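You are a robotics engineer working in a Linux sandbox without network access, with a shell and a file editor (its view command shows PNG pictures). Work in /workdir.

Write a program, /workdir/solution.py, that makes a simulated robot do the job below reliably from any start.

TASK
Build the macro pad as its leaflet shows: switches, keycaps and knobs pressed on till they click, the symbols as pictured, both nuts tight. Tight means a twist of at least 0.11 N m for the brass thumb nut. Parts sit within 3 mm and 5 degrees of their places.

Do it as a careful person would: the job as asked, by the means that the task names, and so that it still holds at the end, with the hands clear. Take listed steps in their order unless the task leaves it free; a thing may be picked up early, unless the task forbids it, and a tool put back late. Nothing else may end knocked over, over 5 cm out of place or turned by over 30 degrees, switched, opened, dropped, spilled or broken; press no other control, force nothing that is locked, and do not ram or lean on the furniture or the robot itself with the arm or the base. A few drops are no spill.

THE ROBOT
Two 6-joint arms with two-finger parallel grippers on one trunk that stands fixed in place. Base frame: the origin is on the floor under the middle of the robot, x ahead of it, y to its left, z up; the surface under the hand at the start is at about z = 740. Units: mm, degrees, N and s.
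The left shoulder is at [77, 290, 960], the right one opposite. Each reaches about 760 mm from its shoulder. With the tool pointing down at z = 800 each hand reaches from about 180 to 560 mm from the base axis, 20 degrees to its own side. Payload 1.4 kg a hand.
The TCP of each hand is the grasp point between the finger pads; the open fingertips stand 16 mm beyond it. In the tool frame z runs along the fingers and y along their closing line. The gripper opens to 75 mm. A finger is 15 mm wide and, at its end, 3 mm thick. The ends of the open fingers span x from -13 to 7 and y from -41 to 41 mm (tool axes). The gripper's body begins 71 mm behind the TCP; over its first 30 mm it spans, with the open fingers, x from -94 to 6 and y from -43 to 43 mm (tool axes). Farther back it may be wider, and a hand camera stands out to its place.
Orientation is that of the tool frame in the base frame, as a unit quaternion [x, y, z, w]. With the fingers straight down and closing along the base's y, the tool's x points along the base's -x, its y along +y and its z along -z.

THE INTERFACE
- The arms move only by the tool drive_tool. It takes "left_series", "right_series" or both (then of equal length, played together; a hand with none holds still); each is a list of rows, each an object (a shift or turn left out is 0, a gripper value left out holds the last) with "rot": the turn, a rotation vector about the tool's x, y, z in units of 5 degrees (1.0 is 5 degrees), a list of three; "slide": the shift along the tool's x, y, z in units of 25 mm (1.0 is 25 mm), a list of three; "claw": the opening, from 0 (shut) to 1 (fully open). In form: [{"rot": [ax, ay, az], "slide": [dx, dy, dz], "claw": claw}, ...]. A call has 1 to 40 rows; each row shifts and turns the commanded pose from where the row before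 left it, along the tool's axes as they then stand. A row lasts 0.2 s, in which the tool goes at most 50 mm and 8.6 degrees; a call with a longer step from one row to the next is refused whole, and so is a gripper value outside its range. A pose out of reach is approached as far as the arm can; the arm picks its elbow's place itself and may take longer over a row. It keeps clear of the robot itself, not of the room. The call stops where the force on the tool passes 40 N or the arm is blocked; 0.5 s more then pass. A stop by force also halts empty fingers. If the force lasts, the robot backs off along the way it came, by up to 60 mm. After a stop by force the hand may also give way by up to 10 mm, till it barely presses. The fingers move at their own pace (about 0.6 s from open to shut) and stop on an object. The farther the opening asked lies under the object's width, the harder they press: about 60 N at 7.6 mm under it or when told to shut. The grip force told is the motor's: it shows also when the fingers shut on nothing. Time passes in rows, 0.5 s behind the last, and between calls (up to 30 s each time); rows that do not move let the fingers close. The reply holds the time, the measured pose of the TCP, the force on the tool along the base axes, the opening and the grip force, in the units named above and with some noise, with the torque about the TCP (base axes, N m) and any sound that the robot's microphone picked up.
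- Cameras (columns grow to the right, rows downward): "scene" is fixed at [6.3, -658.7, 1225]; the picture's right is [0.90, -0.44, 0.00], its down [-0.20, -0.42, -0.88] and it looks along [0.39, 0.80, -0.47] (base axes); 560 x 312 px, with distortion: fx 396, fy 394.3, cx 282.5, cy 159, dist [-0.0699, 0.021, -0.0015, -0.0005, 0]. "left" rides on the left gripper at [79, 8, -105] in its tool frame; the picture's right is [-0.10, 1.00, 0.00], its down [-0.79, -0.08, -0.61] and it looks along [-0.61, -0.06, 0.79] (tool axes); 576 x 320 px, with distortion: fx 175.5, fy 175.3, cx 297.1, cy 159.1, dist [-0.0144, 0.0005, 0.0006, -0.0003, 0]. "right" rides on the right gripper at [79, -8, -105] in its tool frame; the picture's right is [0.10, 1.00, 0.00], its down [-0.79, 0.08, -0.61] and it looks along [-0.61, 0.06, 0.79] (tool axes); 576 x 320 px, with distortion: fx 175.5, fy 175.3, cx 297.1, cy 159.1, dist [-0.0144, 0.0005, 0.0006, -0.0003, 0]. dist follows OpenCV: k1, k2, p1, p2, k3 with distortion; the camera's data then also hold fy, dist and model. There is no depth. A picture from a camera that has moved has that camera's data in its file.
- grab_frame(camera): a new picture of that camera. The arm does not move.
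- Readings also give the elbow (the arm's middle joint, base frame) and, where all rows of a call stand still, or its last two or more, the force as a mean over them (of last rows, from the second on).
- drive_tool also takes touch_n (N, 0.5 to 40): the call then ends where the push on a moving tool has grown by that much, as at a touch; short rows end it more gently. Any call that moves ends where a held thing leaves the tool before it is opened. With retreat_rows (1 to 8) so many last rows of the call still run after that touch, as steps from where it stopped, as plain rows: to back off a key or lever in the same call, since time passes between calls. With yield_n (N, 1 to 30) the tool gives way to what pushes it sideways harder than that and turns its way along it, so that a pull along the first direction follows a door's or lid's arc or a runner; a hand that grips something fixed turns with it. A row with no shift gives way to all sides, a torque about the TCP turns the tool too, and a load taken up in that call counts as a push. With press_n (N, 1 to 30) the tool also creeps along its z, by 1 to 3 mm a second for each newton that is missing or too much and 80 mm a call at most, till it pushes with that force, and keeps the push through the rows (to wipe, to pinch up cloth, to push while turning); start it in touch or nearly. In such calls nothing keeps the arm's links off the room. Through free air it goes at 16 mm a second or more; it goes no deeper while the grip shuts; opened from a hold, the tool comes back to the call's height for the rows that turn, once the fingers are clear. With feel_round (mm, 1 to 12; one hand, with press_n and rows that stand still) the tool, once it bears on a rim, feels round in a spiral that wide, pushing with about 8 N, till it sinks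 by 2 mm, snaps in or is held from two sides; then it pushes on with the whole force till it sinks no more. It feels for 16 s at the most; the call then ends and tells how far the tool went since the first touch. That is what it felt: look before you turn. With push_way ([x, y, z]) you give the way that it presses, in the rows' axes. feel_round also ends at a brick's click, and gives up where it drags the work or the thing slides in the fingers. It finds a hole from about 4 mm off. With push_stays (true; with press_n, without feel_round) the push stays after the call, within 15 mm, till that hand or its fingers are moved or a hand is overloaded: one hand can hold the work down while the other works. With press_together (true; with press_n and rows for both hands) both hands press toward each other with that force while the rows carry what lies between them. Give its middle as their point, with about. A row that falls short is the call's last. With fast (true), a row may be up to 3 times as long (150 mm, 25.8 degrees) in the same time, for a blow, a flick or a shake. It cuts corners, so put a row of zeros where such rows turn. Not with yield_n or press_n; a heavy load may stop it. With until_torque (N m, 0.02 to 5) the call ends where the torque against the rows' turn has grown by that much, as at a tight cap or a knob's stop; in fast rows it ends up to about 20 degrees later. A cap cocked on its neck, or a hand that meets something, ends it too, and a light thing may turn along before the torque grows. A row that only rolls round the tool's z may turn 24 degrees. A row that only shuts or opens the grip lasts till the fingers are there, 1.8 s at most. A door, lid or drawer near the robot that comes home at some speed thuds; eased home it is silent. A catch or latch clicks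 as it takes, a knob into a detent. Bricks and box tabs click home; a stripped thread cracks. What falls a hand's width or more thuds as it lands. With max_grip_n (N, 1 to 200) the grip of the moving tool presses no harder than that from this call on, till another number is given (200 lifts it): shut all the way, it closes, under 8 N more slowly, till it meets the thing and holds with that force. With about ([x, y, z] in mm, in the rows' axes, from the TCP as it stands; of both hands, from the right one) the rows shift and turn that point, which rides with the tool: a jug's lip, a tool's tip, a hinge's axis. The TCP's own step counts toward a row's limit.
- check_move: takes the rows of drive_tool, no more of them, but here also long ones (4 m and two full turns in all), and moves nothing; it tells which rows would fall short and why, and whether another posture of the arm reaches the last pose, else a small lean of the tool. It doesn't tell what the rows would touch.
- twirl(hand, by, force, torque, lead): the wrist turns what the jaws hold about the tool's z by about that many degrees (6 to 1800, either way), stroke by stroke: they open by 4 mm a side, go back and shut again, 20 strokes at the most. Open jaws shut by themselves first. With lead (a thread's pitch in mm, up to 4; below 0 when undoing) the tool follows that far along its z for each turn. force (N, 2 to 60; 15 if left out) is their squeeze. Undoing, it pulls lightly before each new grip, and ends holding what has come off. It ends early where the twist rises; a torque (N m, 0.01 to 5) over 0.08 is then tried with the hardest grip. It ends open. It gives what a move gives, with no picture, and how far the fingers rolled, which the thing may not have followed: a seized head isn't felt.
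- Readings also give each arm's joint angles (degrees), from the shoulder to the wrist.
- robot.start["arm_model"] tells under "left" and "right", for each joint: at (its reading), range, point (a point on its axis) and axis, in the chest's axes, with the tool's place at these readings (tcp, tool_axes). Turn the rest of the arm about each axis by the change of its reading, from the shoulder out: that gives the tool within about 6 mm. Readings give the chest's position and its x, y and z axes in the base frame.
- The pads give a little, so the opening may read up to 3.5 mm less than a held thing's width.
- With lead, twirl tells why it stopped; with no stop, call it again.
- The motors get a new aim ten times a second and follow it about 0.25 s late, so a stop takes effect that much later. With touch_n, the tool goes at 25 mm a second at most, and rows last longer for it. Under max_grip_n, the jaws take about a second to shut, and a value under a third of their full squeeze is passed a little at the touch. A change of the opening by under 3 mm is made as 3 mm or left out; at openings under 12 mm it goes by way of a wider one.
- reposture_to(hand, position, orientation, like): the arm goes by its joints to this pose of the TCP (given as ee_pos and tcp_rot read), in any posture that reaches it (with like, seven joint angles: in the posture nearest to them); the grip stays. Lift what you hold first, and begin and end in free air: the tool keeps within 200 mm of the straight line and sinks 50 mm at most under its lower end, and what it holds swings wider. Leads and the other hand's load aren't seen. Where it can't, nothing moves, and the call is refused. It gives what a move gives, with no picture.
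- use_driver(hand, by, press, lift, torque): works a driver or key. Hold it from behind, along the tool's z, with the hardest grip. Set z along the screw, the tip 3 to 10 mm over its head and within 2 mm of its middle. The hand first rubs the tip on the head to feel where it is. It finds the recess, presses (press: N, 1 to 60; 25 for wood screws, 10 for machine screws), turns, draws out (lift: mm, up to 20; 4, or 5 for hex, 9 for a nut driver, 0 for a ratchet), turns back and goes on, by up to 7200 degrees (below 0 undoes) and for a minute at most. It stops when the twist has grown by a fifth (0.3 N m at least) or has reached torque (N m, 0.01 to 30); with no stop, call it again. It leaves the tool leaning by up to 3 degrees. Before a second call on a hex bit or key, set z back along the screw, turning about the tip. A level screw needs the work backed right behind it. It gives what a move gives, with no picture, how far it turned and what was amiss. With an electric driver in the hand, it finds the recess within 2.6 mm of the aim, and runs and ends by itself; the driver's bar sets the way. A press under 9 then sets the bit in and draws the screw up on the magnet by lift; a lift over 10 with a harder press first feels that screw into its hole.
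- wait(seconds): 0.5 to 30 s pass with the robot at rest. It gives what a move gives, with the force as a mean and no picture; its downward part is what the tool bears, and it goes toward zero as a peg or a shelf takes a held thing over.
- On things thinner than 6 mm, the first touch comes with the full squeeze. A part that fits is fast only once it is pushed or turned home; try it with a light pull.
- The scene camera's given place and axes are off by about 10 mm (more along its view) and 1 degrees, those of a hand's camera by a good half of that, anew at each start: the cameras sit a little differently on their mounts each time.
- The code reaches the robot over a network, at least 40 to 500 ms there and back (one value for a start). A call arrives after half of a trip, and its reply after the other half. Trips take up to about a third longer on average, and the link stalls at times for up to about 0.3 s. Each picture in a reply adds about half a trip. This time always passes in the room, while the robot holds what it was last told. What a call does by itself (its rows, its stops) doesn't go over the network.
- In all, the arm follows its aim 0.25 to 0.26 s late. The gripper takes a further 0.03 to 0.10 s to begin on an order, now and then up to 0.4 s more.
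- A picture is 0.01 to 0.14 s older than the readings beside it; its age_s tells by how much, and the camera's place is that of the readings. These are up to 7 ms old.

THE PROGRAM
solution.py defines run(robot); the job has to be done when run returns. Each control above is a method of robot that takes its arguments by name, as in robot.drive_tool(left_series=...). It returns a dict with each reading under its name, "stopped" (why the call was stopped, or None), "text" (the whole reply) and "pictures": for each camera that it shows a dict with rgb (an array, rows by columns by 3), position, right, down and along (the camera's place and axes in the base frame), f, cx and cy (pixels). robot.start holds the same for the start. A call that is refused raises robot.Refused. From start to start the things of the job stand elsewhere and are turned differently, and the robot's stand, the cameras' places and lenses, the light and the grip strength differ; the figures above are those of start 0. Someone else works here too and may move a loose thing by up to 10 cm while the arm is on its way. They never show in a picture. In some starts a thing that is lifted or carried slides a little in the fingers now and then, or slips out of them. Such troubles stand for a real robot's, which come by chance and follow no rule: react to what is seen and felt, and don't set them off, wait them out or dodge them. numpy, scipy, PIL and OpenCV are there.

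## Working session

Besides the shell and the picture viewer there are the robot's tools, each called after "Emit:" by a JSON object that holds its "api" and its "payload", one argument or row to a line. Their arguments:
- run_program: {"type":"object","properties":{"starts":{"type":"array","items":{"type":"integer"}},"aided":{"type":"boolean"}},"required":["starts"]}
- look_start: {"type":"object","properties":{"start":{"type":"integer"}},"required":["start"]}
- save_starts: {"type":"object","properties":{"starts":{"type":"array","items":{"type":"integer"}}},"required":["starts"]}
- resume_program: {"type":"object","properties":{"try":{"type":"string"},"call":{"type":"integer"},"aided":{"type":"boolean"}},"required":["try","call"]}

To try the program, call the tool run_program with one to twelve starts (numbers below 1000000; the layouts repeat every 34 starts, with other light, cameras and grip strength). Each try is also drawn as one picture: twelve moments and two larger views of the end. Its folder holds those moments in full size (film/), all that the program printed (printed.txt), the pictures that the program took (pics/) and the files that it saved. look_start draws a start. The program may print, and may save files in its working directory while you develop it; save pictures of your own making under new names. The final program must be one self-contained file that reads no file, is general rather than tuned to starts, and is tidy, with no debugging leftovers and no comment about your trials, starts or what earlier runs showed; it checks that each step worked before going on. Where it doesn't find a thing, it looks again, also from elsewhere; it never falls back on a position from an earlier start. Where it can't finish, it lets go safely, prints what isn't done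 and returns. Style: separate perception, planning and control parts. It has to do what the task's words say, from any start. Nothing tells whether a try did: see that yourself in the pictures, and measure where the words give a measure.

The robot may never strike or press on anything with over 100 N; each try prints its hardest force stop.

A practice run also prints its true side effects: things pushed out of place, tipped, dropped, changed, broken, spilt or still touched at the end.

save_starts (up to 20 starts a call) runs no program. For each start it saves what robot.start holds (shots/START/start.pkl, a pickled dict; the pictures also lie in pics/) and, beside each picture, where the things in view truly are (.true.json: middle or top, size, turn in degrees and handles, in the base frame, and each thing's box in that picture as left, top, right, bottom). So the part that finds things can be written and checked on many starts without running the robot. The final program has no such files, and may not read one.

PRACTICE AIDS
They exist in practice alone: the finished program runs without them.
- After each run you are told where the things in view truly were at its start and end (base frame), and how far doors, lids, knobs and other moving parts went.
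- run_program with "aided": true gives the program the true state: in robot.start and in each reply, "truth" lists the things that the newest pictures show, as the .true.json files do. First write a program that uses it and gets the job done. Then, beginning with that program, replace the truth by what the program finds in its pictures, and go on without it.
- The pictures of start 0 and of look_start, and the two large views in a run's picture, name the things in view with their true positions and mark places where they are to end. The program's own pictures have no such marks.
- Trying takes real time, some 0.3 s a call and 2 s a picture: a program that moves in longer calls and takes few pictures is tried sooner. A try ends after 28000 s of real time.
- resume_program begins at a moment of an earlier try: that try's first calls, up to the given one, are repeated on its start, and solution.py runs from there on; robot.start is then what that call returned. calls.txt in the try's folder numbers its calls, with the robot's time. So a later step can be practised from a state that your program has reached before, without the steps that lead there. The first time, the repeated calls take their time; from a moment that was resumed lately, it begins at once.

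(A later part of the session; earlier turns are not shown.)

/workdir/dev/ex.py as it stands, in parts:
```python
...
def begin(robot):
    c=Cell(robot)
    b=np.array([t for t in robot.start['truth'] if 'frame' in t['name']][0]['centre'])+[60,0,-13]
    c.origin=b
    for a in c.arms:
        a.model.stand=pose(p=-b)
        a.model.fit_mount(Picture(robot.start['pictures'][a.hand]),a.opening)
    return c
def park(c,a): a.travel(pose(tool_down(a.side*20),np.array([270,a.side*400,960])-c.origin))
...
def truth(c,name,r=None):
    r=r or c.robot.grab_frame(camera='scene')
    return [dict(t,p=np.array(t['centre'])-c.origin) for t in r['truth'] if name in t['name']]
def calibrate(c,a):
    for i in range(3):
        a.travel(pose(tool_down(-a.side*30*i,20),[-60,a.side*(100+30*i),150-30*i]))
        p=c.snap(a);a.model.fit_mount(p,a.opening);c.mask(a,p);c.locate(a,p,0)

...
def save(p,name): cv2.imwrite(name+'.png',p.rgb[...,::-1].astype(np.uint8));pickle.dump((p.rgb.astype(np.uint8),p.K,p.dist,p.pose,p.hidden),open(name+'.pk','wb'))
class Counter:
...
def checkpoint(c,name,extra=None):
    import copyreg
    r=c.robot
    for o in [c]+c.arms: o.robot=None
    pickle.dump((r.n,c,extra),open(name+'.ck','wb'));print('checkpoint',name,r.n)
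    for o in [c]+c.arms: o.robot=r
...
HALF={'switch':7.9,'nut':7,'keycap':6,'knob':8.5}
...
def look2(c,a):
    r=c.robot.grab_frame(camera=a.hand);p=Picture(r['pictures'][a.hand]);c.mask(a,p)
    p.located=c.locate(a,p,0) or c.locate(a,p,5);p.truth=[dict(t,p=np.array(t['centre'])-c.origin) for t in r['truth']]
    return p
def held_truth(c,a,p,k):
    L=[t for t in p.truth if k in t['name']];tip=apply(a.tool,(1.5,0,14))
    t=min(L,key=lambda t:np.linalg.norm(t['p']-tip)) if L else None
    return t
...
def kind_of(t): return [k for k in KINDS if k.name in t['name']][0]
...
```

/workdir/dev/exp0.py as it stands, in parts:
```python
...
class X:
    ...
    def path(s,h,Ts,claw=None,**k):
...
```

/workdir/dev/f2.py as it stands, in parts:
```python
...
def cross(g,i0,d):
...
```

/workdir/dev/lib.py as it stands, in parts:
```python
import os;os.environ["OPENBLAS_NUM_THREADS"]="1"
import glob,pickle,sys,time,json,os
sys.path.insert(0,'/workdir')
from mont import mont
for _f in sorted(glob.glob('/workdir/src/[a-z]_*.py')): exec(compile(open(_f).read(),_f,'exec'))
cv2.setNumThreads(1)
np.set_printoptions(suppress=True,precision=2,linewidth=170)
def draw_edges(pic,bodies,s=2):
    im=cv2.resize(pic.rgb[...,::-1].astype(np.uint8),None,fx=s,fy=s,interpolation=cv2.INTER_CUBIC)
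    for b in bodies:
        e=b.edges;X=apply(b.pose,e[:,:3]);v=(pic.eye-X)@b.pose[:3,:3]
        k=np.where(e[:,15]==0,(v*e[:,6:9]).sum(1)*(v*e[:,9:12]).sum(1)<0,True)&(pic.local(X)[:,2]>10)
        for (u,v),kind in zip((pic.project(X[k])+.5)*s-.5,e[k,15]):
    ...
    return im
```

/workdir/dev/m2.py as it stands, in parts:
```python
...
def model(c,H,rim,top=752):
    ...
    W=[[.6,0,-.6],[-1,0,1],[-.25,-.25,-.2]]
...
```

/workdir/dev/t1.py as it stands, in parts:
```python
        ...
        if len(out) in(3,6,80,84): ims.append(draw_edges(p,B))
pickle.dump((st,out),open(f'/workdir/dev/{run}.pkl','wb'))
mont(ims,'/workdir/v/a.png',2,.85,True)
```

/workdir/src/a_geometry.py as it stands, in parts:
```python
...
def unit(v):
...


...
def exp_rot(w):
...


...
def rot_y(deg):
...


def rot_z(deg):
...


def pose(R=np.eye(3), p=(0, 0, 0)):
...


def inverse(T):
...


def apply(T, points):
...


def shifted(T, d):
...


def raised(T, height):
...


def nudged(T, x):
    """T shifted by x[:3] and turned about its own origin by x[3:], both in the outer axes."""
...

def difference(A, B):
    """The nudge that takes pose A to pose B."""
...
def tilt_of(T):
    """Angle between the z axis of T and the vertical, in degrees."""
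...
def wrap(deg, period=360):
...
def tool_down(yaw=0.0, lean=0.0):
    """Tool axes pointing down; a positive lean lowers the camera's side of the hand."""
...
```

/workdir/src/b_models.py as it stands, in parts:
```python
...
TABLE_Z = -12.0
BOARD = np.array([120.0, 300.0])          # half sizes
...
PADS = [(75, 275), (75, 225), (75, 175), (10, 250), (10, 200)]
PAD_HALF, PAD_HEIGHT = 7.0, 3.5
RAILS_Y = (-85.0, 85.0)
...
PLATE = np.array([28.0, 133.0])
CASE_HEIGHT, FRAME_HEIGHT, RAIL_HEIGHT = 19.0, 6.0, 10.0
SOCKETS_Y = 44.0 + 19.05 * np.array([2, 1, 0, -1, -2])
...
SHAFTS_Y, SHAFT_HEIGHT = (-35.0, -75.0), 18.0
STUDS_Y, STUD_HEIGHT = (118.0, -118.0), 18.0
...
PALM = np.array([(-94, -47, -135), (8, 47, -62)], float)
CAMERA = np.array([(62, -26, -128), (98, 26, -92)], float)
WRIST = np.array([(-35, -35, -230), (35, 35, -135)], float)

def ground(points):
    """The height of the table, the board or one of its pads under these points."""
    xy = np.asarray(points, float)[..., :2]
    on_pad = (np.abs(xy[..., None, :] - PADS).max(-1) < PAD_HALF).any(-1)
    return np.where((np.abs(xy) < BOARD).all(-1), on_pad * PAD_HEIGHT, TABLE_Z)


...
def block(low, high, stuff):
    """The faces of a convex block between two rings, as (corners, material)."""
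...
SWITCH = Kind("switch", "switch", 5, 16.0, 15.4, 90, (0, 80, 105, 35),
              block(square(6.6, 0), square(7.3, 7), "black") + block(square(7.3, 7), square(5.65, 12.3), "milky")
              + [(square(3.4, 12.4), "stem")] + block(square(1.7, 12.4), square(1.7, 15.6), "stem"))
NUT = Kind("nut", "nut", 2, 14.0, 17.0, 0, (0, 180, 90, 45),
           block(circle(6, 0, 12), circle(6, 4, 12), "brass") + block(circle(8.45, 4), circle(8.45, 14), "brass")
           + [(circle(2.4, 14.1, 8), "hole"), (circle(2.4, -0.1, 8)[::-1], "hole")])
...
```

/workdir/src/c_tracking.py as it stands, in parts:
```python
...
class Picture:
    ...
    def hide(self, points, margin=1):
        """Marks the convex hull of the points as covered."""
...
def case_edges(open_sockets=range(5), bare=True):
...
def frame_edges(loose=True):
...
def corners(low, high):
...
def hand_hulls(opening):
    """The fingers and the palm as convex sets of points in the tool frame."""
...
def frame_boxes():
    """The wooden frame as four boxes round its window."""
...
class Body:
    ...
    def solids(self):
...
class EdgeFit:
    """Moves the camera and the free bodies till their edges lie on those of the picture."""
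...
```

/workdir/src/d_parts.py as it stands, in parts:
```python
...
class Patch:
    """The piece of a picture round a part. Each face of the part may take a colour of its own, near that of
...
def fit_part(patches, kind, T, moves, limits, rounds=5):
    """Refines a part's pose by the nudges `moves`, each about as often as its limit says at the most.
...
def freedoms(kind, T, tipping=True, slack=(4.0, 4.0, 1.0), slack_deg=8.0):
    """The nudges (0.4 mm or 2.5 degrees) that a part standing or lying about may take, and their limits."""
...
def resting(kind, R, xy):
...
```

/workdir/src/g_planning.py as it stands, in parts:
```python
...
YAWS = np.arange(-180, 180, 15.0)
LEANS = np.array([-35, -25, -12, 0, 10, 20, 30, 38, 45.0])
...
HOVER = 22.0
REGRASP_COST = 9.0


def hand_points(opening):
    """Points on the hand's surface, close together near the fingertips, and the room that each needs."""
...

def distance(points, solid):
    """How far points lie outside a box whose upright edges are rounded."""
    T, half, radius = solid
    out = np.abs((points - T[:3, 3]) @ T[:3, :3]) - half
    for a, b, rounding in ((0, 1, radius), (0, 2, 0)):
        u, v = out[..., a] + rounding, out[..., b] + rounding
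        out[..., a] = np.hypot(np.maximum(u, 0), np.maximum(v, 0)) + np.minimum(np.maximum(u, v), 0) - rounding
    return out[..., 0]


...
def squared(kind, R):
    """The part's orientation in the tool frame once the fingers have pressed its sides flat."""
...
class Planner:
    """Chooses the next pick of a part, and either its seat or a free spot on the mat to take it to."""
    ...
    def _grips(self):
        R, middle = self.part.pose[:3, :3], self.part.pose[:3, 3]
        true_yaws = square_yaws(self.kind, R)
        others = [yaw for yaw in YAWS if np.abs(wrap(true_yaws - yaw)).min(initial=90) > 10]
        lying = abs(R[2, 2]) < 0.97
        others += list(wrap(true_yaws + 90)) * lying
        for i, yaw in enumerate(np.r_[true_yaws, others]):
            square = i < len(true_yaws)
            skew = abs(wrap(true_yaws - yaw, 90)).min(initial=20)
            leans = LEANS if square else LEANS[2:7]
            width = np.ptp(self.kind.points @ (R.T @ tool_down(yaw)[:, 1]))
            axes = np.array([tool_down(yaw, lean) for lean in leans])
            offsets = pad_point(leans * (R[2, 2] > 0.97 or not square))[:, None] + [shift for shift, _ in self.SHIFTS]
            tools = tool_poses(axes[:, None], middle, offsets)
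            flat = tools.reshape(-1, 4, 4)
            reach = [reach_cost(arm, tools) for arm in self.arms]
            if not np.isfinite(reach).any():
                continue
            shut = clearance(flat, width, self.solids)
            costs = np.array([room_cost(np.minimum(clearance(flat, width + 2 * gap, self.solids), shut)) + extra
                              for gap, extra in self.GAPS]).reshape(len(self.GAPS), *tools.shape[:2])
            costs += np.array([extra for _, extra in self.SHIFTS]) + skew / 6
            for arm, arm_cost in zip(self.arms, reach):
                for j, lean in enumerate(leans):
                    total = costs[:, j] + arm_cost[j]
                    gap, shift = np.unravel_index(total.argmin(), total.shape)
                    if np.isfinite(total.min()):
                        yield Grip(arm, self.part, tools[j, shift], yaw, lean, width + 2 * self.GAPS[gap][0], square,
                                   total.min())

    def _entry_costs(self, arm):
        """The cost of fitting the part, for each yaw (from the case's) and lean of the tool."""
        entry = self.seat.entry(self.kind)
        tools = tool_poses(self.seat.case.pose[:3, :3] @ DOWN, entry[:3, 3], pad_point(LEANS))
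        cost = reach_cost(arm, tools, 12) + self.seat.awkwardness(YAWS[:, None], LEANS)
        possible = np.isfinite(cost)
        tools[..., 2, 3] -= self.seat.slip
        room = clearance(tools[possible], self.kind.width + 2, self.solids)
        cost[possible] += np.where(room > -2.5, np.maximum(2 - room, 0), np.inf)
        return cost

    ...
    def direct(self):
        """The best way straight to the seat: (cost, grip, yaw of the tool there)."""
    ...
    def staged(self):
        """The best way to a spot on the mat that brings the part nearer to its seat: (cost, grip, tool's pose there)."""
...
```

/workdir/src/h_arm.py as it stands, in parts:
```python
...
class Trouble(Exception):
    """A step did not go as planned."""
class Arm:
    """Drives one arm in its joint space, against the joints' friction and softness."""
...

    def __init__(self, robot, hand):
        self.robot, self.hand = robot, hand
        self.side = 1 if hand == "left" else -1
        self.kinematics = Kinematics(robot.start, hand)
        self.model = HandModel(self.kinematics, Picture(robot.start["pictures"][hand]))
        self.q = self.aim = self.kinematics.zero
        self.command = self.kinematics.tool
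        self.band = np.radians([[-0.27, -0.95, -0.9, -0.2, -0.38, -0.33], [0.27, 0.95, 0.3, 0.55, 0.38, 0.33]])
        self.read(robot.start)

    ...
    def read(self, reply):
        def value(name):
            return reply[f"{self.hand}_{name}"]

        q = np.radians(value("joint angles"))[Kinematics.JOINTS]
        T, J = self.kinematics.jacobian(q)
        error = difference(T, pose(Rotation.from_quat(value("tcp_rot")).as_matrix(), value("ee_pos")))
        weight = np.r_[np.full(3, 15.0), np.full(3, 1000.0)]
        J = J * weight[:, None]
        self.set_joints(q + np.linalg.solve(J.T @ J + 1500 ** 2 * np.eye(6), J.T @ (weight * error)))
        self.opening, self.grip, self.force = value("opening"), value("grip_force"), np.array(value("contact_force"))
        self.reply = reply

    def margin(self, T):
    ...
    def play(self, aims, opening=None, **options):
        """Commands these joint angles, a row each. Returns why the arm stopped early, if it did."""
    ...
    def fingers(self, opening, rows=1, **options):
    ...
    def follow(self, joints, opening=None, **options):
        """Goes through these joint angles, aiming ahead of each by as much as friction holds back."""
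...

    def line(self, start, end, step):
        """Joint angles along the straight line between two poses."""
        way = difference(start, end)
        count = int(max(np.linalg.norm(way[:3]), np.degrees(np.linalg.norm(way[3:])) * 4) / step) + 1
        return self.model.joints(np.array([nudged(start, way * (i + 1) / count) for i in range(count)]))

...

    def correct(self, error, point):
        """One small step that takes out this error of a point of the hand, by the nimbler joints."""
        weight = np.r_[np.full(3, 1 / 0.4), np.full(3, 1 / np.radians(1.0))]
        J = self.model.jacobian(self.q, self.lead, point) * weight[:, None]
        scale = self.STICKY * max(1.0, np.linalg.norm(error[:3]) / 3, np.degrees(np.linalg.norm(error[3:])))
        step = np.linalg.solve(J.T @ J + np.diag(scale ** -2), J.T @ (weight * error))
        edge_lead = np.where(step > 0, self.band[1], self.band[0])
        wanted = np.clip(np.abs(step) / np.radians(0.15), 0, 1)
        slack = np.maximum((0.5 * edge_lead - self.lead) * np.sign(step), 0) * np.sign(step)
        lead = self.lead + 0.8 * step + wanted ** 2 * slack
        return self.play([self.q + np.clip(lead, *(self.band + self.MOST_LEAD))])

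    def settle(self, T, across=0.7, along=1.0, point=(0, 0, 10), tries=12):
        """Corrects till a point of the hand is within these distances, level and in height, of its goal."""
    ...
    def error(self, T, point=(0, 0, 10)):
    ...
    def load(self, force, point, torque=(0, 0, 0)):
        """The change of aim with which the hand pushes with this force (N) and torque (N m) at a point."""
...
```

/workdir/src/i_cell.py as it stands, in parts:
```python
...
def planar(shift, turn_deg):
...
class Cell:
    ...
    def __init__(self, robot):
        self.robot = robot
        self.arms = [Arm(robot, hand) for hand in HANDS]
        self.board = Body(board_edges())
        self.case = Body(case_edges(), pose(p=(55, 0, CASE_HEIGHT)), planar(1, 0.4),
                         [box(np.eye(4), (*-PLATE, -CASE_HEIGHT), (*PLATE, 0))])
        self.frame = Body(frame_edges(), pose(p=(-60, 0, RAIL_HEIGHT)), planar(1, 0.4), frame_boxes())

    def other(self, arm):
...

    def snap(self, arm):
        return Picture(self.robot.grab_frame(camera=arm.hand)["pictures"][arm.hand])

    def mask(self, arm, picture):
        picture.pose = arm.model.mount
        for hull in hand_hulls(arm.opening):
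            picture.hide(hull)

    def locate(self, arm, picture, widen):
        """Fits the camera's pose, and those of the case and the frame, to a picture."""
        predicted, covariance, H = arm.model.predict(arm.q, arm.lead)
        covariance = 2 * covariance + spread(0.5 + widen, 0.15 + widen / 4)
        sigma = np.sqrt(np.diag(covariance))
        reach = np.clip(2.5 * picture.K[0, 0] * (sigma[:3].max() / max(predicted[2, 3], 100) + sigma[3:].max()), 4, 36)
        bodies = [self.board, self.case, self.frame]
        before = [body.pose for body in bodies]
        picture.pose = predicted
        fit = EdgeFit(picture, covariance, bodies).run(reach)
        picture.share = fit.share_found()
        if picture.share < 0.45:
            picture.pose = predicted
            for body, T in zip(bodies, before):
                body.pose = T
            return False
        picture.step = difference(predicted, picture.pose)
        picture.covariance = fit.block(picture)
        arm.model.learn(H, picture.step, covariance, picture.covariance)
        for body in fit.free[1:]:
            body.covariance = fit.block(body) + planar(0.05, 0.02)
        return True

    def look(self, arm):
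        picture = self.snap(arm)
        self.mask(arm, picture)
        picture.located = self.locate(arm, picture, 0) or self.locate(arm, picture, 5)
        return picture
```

```bash
cd /workdir; python3 - <<'E'
p='/workdir/src/h_arm.py';s=open(p).read()
a=s.index("    def line(self, start, end, step):");b=s.index("    def correct(self")
s=s[:a]+'''    def crowding(self, tools):
        """A cost that grows as the hand nears the robot's own plinth."""
        return np.where((room := self.plinth_room(tools)) > 6, (np.maximum(25 - room, 0) / 8) ** 2, np.inf)

    def plinth_room(self, tools):
        points = outer_points(inverse(self.model.stand) @ tools)
        u, v = points[..., 0] - PLINTH[0], points[..., 2] - PLINTH[1]
        return (np.hypot(np.maximum(u, 0), np.maximum(v, 0)) + np.minimum(np.maximum(u, v), 0)).min(-1)

    def within_reach(self, T):
        """The pose, drawn toward the shoulder as far as it takes to reach it."""
        inward = unit((apply(self.model.stand, self.kinematics.points[0]) - T[:3, 3]) * (1, 1, 0))
        poses = np.array([shifted(T, inward * d) for d in range(0, 80, 3)])
        return poses[np.argmax(np.minimum(self.margin(poses), 3))]

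    def eased(self, T, floor):
        """A pose on the way, moved clear of the things on the table, the leaflet and the plinth."""
        T = raised(T, max(0, floor - T[2, 3]))
        T = shifted(T, self.leaflet.normal * max(0, 22 - self.leaflet.room(T)))
        return self.within_reach(shifted(T, np.array([0.7, 0, 0.7]) * max(0, 22 - self.plinth_room(T))))

    @staticmethod
    def line(start, end, step):
        """Poses along the straight line between two."""
        way = difference(start, end)
        count = int(max(np.linalg.norm(way[:3]), np.degrees(np.linalg.norm(way[3:])) * 4) / step) + 1
        return np.array([nudged(start, way * (i + 1) / count) for i in range(count)])

    def slide(self, T, step=10.0, **options):
        """A straight move."""
        joints = self.model.joints(self.line(self.tool, T, step))
        if self.kinematics.margin(joints).min() < -5:
            raise Trouble("a pose is out of reach")
        return self.follow(joints, **options)

    def travel(self, T, opening=None, height=SAFE_Z):
        """Goes up, across at a safe height and down to the pose."""
        now = self.tool
        tops = [raised(P, max(0, height - P[2, 3])) for P in (now, T)]
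        up, down = ([self.within_reach(P) for P in self.line(*ends, 12)] for ends in ((now, tops[0]), (T, tops[1])))
        start, end = self.model.joints(np.array([up[-1], down[-1]]))
        count = int(np.degrees(np.abs(end - start) * (2, 2, 1.5, 1, 1, 1)).max() / 7) + 1
        across = []
        for i in range(1, count):
            q = start + (end - start) * i / count
            eased = self.model.joints(self.eased(self.model.tool(q), height))
            across.append(eased if self.kinematics.margin(eased) > 0 and np.abs(eased - q).max() < 1 else q)
        joints = [*self.model.joints(np.array(up)), *across, end, *self.model.joints(np.array(down[::-1] + [T]))]
        stopped = self.follow(joints, opening)
        if stopped:
            raise Trouble(f"the {self.hand} arm was stopped: {stopped}")

'''+s[b:]
s=s.replace('''    def __init__(self, robot, hand):
        self.robot, self.hand = robot, hand
''','''    def __init__(self, robot, hand, leaflet):
        self.robot, self.hand, self.leaflet = robot, hand, leaflet
        self.held = self.hold = None
        self.heard = []
''')
s=s.replace('''        self.reply = reply
''','''        self.heard += [line for line in reply["text"].splitlines() if line.startswith("heard")]
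        self.reply = reply
''')
open(p,'w').write(s)

p='/workdir/src/g_planning.py';s=open(p).read()
s=s.replace('''def distance(points, solid):''','''def outer_points(tools):
    """The corners of the hand in one pose or in each of a stack."""
    return OUTER @ np.swapaxes(tools[..., :3, :3], -1, -2) + tools[..., None, :3, 3]


class Leaflet:
    """The leaflet behind the board, a sheet that leans back from its foot."""
    LEAN, HALF_WIDTH, HEIGHT = 26.0, 225.0, 300.0

    def __init__(self):
        self.stand((200, 0), 0)

    def stand(self, foot, yaw):
        self.pose = pose(rot_z(yaw) @ rot_y(self.LEAN), (*foot, TABLE_Z))
        self.normal = -self.pose[:3, 0]
        self.solid = (*box(self.pose, (0, -self.HALF_WIDTH, -60), (150, self.HALF_WIDTH, self.HEIGHT)), 0)

    def room(self, tools):
        return distance(outer_points(tools), self.solid).min(-1)


class Part:
    """A small part, and the seat that it has been put on, if any."""

    def __init__(self, kind, T):
        self.kind, self.pose, self.seat = kind, T, None

    def solid(self):
        half = self.kind.width / 2
        return self.pose, np.array([half, half, self.kind.height / 2]), 1.5 if self.kind.period else half


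class Seat:
    """A place on the case. The part's underside is at the height `mouth` as it enters; it slips in by `slip`
    and is at `home` once it has been pressed or screwed down."""
    yaw = -90.0

    def __init__(self, case, kind, y, mouth, slip, home):
        self.case, self.kind, self.y, self.mouth, self.slip, self.home = case, kind, y, mouth, slip, home

    def at(self, height):
        return self.case.pose @ pose(rot_z(self.yaw), (0, self.y, height + self.kind.height / 2))

    def awkwardness(self, leans):
        """A nut is turned by the wrist, so the hand has to stand upright."""
        return np.where((self.kind is NUT) & (leans != 0), np.inf, np.where(leans > 0, leans / 14, -leans / 9))


def distance(points, solid):''')
s=s.replace('''REGRASP_COST = 9.0
''','''REGRASP_COST = 9.0
OUTER = np.vstack([corners(*block_) for block_ in (PALM, CAMERA, WRIST, ((-4, -41, 0), (7, 41, 16)))] + [(0, 0, -270)])
''')
s=s.replace("entry = self.seat.entry(self.kind)","entry = self.seat.at(self.seat.mouth)").replace("self.seat.awkwardness(YAWS[:, None], LEANS)","self.seat.awkwardness(LEANS)")
open(p,'w').write(s)
p='/workdir/src/b_models.py';s=open(p).read()
s=s.replace('''

def ground(points):''','''PLINTH = (160.0, 860.0)                   # the front and the top of what the arms stand on, in the base frame


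def ground(points):''')
open(p,'w').write(s)

p='/workdir/src/i_cell.py';s=open(p).read()
s=s.replace('''        self.arms = [Arm(robot, hand) for hand in HANDS]
''','''        self.leaflet = Leaflet()
        self.arms = [Arm(robot, hand, self.leaflet) for hand in HANDS]
        self.parts = []
        self.framed = False
''')
s=s.replace('''    def snap(self, arm):''','''    def solids(self, but=None):
        """All that a hand could run into, the board first."""
        fixed = [box(np.eye(4), (*-BOARD, TABLE_Z), (*BOARD, 0))]
        fixed += [box(pose(p=(*pad, 0)), (-PAD_HALF, -PAD_HALF, 0), (PAD_HALF, PAD_HALF, PAD_HEIGHT)) for pad in PADS]
        fixed += [box(pose(p=(-60, y, 0)), (-28, -7, 0), (28, 7, RAIL_HEIGHT)) for y in RAILS_Y]
        fixed += [box(self.case.pose, (-4, y - 4, 0), (4, y + 4, STUD_HEIGHT)) for y in STUDS_Y + SHAFTS_Y]
        fixed += self.case.solids()[:1] + [box(self.frame.pose, (*-PLATE, -RAIL_HEIGHT), (*PLATE, FRAME_HEIGHT))]
        return ([(T, half, 0) for T, half in fixed] + [self.leaflet.solid]
                + [part.solid() for part in self.parts if part is not but])

    def snap(self, arm):''')
s=s.replace('''        for hull in hand_hulls(arm.opening):
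            picture.hide(hull)
''','''        for hull in hand_hulls(arm.opening):
            picture.hide(hull)
        picture.covered = picture.hidden.copy()
        if isinstance(arm.held, Part):
            picture.hide(apply(arm.hold, 1.1 * arm.held.kind.points))
''')
s=s.replace('''        bodies = [self.board, self.case, self.frame]
        before = [body.pose for body in bodies]
        picture.pose = predicted
        fit = EdgeFit(picture, covariance, bodies).run(reach)
''','''        bodies = [self.board, self.case] + [self.frame] * (not self.framed and arm.held is not self.frame)
        before = [body.pose for body in bodies]
        picture.pose = predicted
        screens = [part.solid()[:2] for part in self.parts if part is not arm.held]
        if arm.held is self.frame:
            screens.append(box(arm.tool @ arm.hold, (*-PLATE - 1.5, 0), (*PLATE + 1.5, FRAME_HEIGHT)))
        fit = EdgeFit(picture, covariance, bodies, screens).run(reach)
''')
s=s.replace('''            body.covariance = fit.block(body) + planar(0.05, 0.02)
        return True
''','''            body.covariance = fit.block(body) + planar(0.05, 0.02)
        self.follow_case()
        return True

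    def follow_case(self):
        """What is on the case goes with it."""
        if self.framed:
            self.frame.pose = self.case.pose
        for part in self.parts:
            if part.seat:
                part.pose = part.seat.at(part.seat.home)

    def update_case(self):
        """The edges that the case shows, with what has been put on it."""
        filled = [part.seat.y for part in self.parts if part.seat]
        self.case.edges = case_edges([i for i, y in enumerate(SOCKETS_Y) if y not in filled], not self.framed)
        if self.framed:
            self.case.edges = np.vstack([self.case.edges, frame_edges(False)])
            self.case.boxes = self.case.boxes[:1] + frame_boxes()
        self.follow_case()

    def doubt_case(self, shift=1.0):
        self.case.covariance = self.case.covariance + planar(shift, shift / 2)
''')
s=s.replace('''or self.locate(arm, picture, 5)
''','''or self.locate(arm, picture, 5)
        picture.hidden = picture.covered
''')
open(p,'w').write(s)
E
cat > src/j_skills.py <<'E'


# =============================================================================
# Control: taking, putting down and fitting
# =============================================================================
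class Missing(Trouble):
    """A part is not where it was, or has left the fingers."""


def log(*words):
    pass


class Handling:
    """The moves of one hand with one thing."""
    GRIP_N = 30.0

    def __init__(self, cell, arm):
        self.cell, self.arm = cell, arm

    def look(self):
        if self.arm.held and self.arm.opening < 9:
            self.arm.held = None
            raise Missing("the part has left the fingers")
        return self.cell.look(self.arm)

    def align(self, goal, across, along, point=(0, 0, 10), rounds=3, see=None):
        """Corrects and looks in turn, till the hand is seen at the pose that `goal()` gives."""
        for _ in range(rounds):
            self.arm.settle(goal(), across, along, point, 8)
            picture = self.look()
            if see:
                see(picture)
            if self.arm.settle(goal(), 1.25 * across, 1.25 * along, point, 0):
                break
        return picture

    def take(self, part, grip):
        arm, kind = self.arm, part.kind
        level = inverse(part.pose) @ grip.tool

        def see(picture, slack=1.5):
            moves, limits = freedoms(kind, part.pose, False, (slack, slack, 0.02), 3.0)
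            if tilt_of(part.pose) % 180 > 10:
                moves, limits = np.vstack([moves[:3], np.r_[0, 0, 0, np.radians(2.5) * UP]]), np.r_[limits[:3], 1.0]
            gain, part.pose = fit_part([Patch(picture, part.pose[:3, 3])], kind, part.pose, moves, limits)
            return gain

        arm.travel(raised(grip.tool, HOVER), grip.opening)
        picture = self.look()
        gain = see(picture, 3.0)
        log("hover", gain, part.pose[:3, 3])
        if gain < 40:
            raise Missing(f"the {kind.name} is not where it was")
        arm.settle(raised(part.pose @ level, HOVER), 2.0, 4.0, tries=4)
        for height, across, along in ((10, 0.9, 2.0), (0, 0.8, 0.6)):
            arm.slide(raised(part.pose @ level, height + 1), 4)
            self.align(lambda: raised(part.pose @ level, height), across, along, rounds=2, see=see)
        hold = inverse(arm.tool) @ part.pose
        arm.fingers(0, 2, max_grip_n=self.GRIP_N)
        hold[1, 3] = 0
        if grip.square:
            hold[:3, :3] = squared(kind, hold[:3, :3])
        arm.held, arm.hold = part, hold
        log("closed", arm.opening, hold[:3, 3], "wanted", grip.hold[:3, 3])
        arm.slide(arm.within_reach(raised(arm.tool, HOVER)), 6)
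        log("lifted", arm.opening, self.see_held(self.look()), arm.hold[:3, 3])

    def see_held(self, picture, slack=(1.0, 0.3, 0.1), slack_deg=1.0):
        """Refines the hold on a part from a picture."""
        arm = self.arm
        tool = picture.pose @ inverse(arm.model.mount)
        T, across = tool @ arm.hold, tool[:3, 1]
        moves = np.array([np.r_[0.4 * np.cross(across, UP), 0, 0, 0], np.r_[0.4 * across, 0, 0, 0],
                          np.r_[0.4 * UP, 0, 0, 0], np.r_[0, 0, 0, np.radians(2.5) * across]])
        gain, T = fit_part([Patch(picture, T[:3, 3])], arm.held.kind, T, moves, np.r_[np.divide(slack, 0.4), slack_deg / 2.5])
        arm.hold = inverse(tool) @ T
        return gain

    def let_go(self, opening, lift=HOVER):
        arm = self.arm
        arm.fingers(opening, 3)
        arm.held = None
        arm.slide(arm.within_reach(raised(arm.tool, lift)), 5)

    def put_down(self, part, tool, opening):
        arm, kind = self.arm, part.kind
        spot = (tool @ arm.hold)[:3, 3]

        def goal(height):
            T = resting(kind, tool[:3, :3] @ arm.hold[:3, :3], spot) @ inverse(arm.hold)
            return raised(T, height + max(0, 0.7 - apply(T, hand_points(0)[0])[:, 2].min()))

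        arm.travel(goal(HOVER))
        self.see_held(self.look())
        arm.slide(goal(5), 5)
        self.align(lambda: goal(4), 2.5, 1.5, rounds=1)
        arm.slide(goal(0.5), 1.5)
        arm.settle(goal(0), 4.0, 0.6, tries=5)
        part.pose = arm.tool @ arm.hold
        self.let_go(opening + 4)

    def push(self, force, point, rows=4, base=None):
        """Leans on a point from above with this force."""
        arm = self.arm
        base = arm.aim if base is None else base
        aim = base + arm.load(-force * UP, point)
        return arm.play([arm.aim + (aim - arm.aim) * min(1, (i + 1) / (rows - 1)) for i in range(rows)])

    def enter(self, seat, yaw, lean):
        """Brings the held part into the mouth of its seat, by touching down and trying again a little aside."""
        arm, cell, kind = self.arm, self.cell, seat.kind

        def point():
            return apply(arm.hold, (0, 0, -kind.height / 2))

        def goal(height, aside=(0, 0)):
            R = cell.case.pose[:3, :3] @ tool_down(yaw, lean)
            R = exp_rot(np.cross(R @ arm.hold[:3, 2], UP)) @ R
            return pose(R, seat.at(seat.mouth + height)[:3, 3] + (*aside, 0) - R @ arm.hold[:3, 3])

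        def offset():
            return -arm.error(goal(0), point())[:3]

        arm.travel(arm.within_reach(goal(16)))
        self.see_held(self.look())
        arm.slide(goal(7), 4)
        self.align(lambda: goal(6), 1.0, 2.0, point(), 1, self.see_held)
        for aside in SEARCH:
            arm.slide(goal(2.2, aside), 2)
            self.align(lambda: goal(1.6, aside), 0.35, 0.7, point(), 2)
            before = offset()
            arm.slide(goal(-1.5, aside), 0.8)
            mid = offset()
            self.push(1.5, apply(arm.tool, point()), 3)
            cell.doubt_case(0.5)
            picture = self.look()
            log("tap", aside, before, mid, offset(), arm.force[2], cell.case.pose[:2, 3], tag=picture)
            if offset()[2] < -0.6 * seat.slip:
                return
        raise Trouble(f"the {kind.name} does not go in")


SEARCH = [(0, 0)] * 2 + [(r * np.cos(a), r * np.sin(a)) for r, n in ((0.6, 4), (1.2, 7)) for a in np.arange(n) * 2.4]
E
cat > dev/ex2.py <<'E'
import lib
from ex import *
T0=[0]
def mklog(c):
    n=[0]
    def log(*w,tag=None):
        s=''
        if tag is not None and not isinstance(tag,str): save(tag,f'q{n[0]:03d}');s=f'q{n[0]:03d}';n[0]+=1
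        print(' ',*[np.round(x,2) if isinstance(x,(float,np.floating,tuple)) else x for x in w],s,flush=True)
    lib.log=log;return log
def true_part(t):
    k=kind_of(t);return Part(k,resting(k,rot_z(t['yaw']),t['p']))
def parts_from_truth(c):
    c.parts=[true_part(t) for t in truth(c,'',c.robot.start) if any(k in t['name'] for k in HALF)]
def use(c,a):
    o=c.other(a)
    if not getattr(o,'parked',0): park(c,o);o.parked=1
    if not getattr(a,'cal',0): calibrate(c,a);a.cal=1
    a.parked=0
def fetch(c,part,seat,log):
    for i in range(4):
        t0=time.process_time();P=Planner(c.arms,c.solids(part),part,seat);d=P.direct();s=P.staged() if d[0]>REGRASP_COST else (np.inf,)
        way=d if d[0]<=s[0] else s;g=way[1]
        log(part.kind.name,part.pose[:3,3],'direct',d[0],'staged',s[0],g.arm.hand,g.yaw,g.lean,g.opening,way[2] if way is d else way[2][:3,3],'cpu',time.process_time()-t0)
        use(c,g.arm);h=Handling(c,g.arm);h.take(part,g)
        if way is d: return h,d[2],g.lean
        h.put_down(part,s[2],g.opening)
def report(c,h,name):
    p=look2(c,h.arm);t=held_truth(c,h.arm,p,name);return t and (t['p'],t['yaw'],t['tilt'])
E
cat > solution.py <<'E'
import sys; sys.path.insert(0,'/workdir/dev')
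from ex2 import *
def run(robot):
    robot=Counter(robot);c=begin(robot);log=mklog(c);parts_from_truth(c)
    for y in SOCKETS_Y:
        seat=Seat(c.case,SWITCH,y,0,4,-5)
        part=min((p for p in c.parts if p.kind is SWITCH and not p.seat),key=lambda p:np.linalg.norm(p.pose[:2,3]-(0,150)))
        h,yaw,lean=fetch(c,part,seat,log);a=h.arm
        h.enter(seat,yaw,lean);base=a.aim;a.heard=[];P=seat.at(0)[:3,3]
        for F in (4,8,12,16):
            h.push(F,P,4,base);log('push',F,(a.tool@a.hold)[:3,3]-P,a.force[2],a.heard)
            if a.heard: break
        h.push(-1.5,P,3,base);h.let_go(a.opening+6);log('truth',report(c,h,'switch'),c.case.pose[:2,3])
        part.seat=seat;c.update_case()
    checkpoint(c,'switches')
E
python3 -c "
import sys;sys.path.insert(0,'dev')
from ex2 import *
class R:
    Refused=Exception
    def __init__(s,n):
        s.start=pickle.load(open(f'shots/{n}/start.pkl','rb'));import tr;s.start['truth']=tr.truth(n)
for n in (22,4):
  c=begin(R(n));parts_from_truth(c)
  for p in c.parts:
    seat=Seat(c.case,p.kind,{'switch':44,'keycap':44,'nut':118,'knob':-35}[p.kind.family],{'switch':0,'keycap':11}.get(p.kind.family,18),3,0)
    t0=time.time();P=Planner(c.arms,c.solids(p),p,seat);t1=time.time();d=P.direct();s=P.staged()
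    print(p.kind.name,p.pose[:3,3],len(P.grips),round(d[0],1),d[1] and (d[1].arm.hand,round(d[1].yaw),d[1].lean,d[2]),round(s[0],1),s[1] and (s[1].arm.hand,s[1].lean,s[2][:2,3].round()),round(t1-t0,1),round(time.time()-t1,1))
" 2>&1 | sed 's/np.float64//g' | tail -40
```

```text
Traceback (most recent call last):
  File "<string>", line 12, in <module>
    t0=time.time();P=Planner(c.arms,c.solids(p),p,seat);t1=time.time();d=P.direct();s=P.staged()
                     ~~~~~~~^^^^^^^^^^^^^^^^^^^^^^^^^^^
  File "/workdir/src/g_planning.py", line 157, in __init__
    self.grips = sorted(self._grips(), key=lambda grip: grip.cost)
                 ~~~~~~^^^^^^^^^^^^^^^^^^^^^^^^^^^^^^^^^^^^^^^^^^^
  File "/workdir/src/g_planning.py", line 165, in _grips
    others += list(wrap(true_yaws + 90)) * lying
              ~~~~~~~~~~~~~~~~~~~~~~~~~~~^~~~~~~
TypeError: can't multiply sequence by non-int of type 'numpy.bool'
```

```bash
cd /workdir; python3 - <<'E'
p='/workdir/src/g_planning.py';s=open(p).read()
s=s.replace('''        lying = abs(R[2, 2]) < 0.97
        others += list(wrap(true_yaws + 90)) * lying
''','''        if abs(R[2, 2]) < 0.97:
            others += list(wrap(true_yaws + 90))
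''')
open(p,'w').write(s)
E
cat > dev/plan.py <<'E'
import sys;sys.path.insert(0,'/workdir/dev')
from ex2 import *
class R:
    Refused=Exception
    def __init__(s,n):
        s.start=pickle.load(open(f'/workdir/shots/{n}/start.pkl','rb'));import tr;s.start['truth']=tr.truth(n)
for n in map(int,sys.argv[1:]):
  c=begin(R(n));parts_from_truth(c)
  for p in c.parts:
    seat=Seat(c.case,p.kind,{'switch':44,'keycap':44,'nut':118,'knob':-35}[p.kind.family],{'switch':0,'keycap':11}.get(p.kind.family,18),3,0)
    t0=time.time();P=Planner(c.arms,c.solids(p),p,seat);t1=time.time();d=P.direct();s=P.staged()
    print(p.kind.name,p.pose[:3,3],len(P.grips),'%.1f'%d[0],d[1] and '%s %d %d %d'%(d[1].arm.hand,d[1].yaw,d[1].lean,d[2]),'| %.1f'%s[0],s[1] and '%s %d %s'%(s[1].arm.hand,s[1].lean,s[2][:2,3].round()),'| %.1f %.1f'%(t1-t0,time.time()-t1))
E
python3 dev/plan.py 22 4 2>&1 | tail -30
```

```text
blue keycap [ 235.  -268.    -5.9] 2 3.6 right 54 45 0 | 11.9 right 45 [ -77. -180.] | 0.6 0.2
nut [-158.   208.    -4.9] 89 0.0 left -105 0 -120 | 9.3 left 0 [-95. 225.] | 1.7 0.3
nut [-84.  286.    7.1] 138 0.0 left -105 0 -120 | 9.1 left 0 [-72. 274.] | 1.5 0.2
knob [-132.    36.    -3.4] 46 0.4 left 0 0 60 | 10.1 left 0 [-95. 226.] | 2.0 0.2
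knob [-131.  -254.    -3.4] 13 1.9 right 0 10 -45 | 10.5 right 10 [ -96. -250.] | 1.5 0.2
green keycap [167.    8.   -5.9] 6 inf None | 11.2 left 30 [-96. 228.] | 0.5 0.2
switch [163. 224.  -4.] 38 2.3 left -57 20 -90 | 10.4 left 20 [-96. 224.] | 0.8 0.2
switch [-119.  178.    8.] 97 0.0 left 61 0 -90 | 9.1 left 0 [-95. 201.] | 1.0 0.3
switch [ 12.  206.   11.5] 85 0.0 left 44 0 -90 | 9.4 left 0 [-95. 226.] | 0.9 0.2
switch [-28. 200.   8.] 73 0.0 left -23 0 -90 | 9.1 left 0 [-48. 199.] | 0.8 0.2
switch [ 21. 348.  -4.] 86 0.0 left -48 0 -90 | 9.6 left 0 [-94. 225.] | 0.9 0.2
red keycap [-158.  -306.    -5.9] 66 inf None | 9.7 right 0 [ -95. -176.] | 0.9 0.2
white keycap [ 187.  -236.    -5.9] 11 2.4 right 1 30 90 | 11.2 right 30 [ -94. -178.] | 0.6 0.2
yellow keycap [-120.  -354.    -5.9] 82 inf None | 9.8 right 0 [ -95. -176.] | 0.9 0.2
blue keycap [ 207.  -260.    -5.9] 6 3.1 right -8 38 90 | 12.8 right 38 [  95. -255.] | 0.5 0.2
nut [-132.    26.    -4.9] 93 1.0 left 0 0 -120 | 10.3 left 20 [-96. 176.] | 1.7 0.2
nut [-32.  214.    7.1] 128 0.0 left -120 0 -120 | 9.1 left 0 [-47. 226.] | 1.3 0.2
knob [-108.  -208.     8.6] 152 0.0 right -90 0 -75 | 9.0 right 0 [ -95. -201.] | 1.4 0.2
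knob [  90.  -338.    -3.4] 89 0.0 right -105 0 -75 | 9.2 right 0 [  96. -276.] | 1.3 0.2
green keycap [ -17.  -199.     6.1] 74 2.4 right -21 30 0 | 11.2 right 0 [ -24. -201.] | 0.9 0.2
switch [-143.  210.   -4.] 108 2.3 left -89 20 0 | 11.4 left 0 [-97. 199.] | 1.1 0.3
switch [112. -76.   8.] 16 3.2 right 13 30 0 | 13.2 right 20 [-97. 175.] | 0.6 0.2
switch [-160.  257.   -4.] 90 2.3 left 47 20 0 | 11.5 left 0 [-95. 251.] | 0.8 0.1
switch [ 58. 178.   8.] 70 2.3 left -12 20 0 | 12.0 left 10 [-48. 275.] | 0.9 0.3
switch [-89. 318.  -4.] 87 2.3 left 46 20 0 | 11.4 left 0 [-96. 274.] | 1.1 0.2
red keycap [ -74.  -253.     6.1] 72 2.4 right 96 30 0 | 11.4 right 0 [  -0. -276.] | 0.8 0.2
white keycap [-144.  -124.    -5.9] 142 1.5 left 32 20 0 | 11.7 left 0 [-95. 174.] | 1.3 0.3
yellow keycap [ -77.  -291.     6.1] 78 2.4 right 50 30 0 | 11.4 right 0 [   0. -274.] | 0.9 0.2
```

```bash
cd /workdir; sed -i 's/leans = LEANS if square else LEANS\[2:7\]/leans = LEANS if square else LEANS[2:]/' src/g_planning.py; echo ok
```

```text
ok
```

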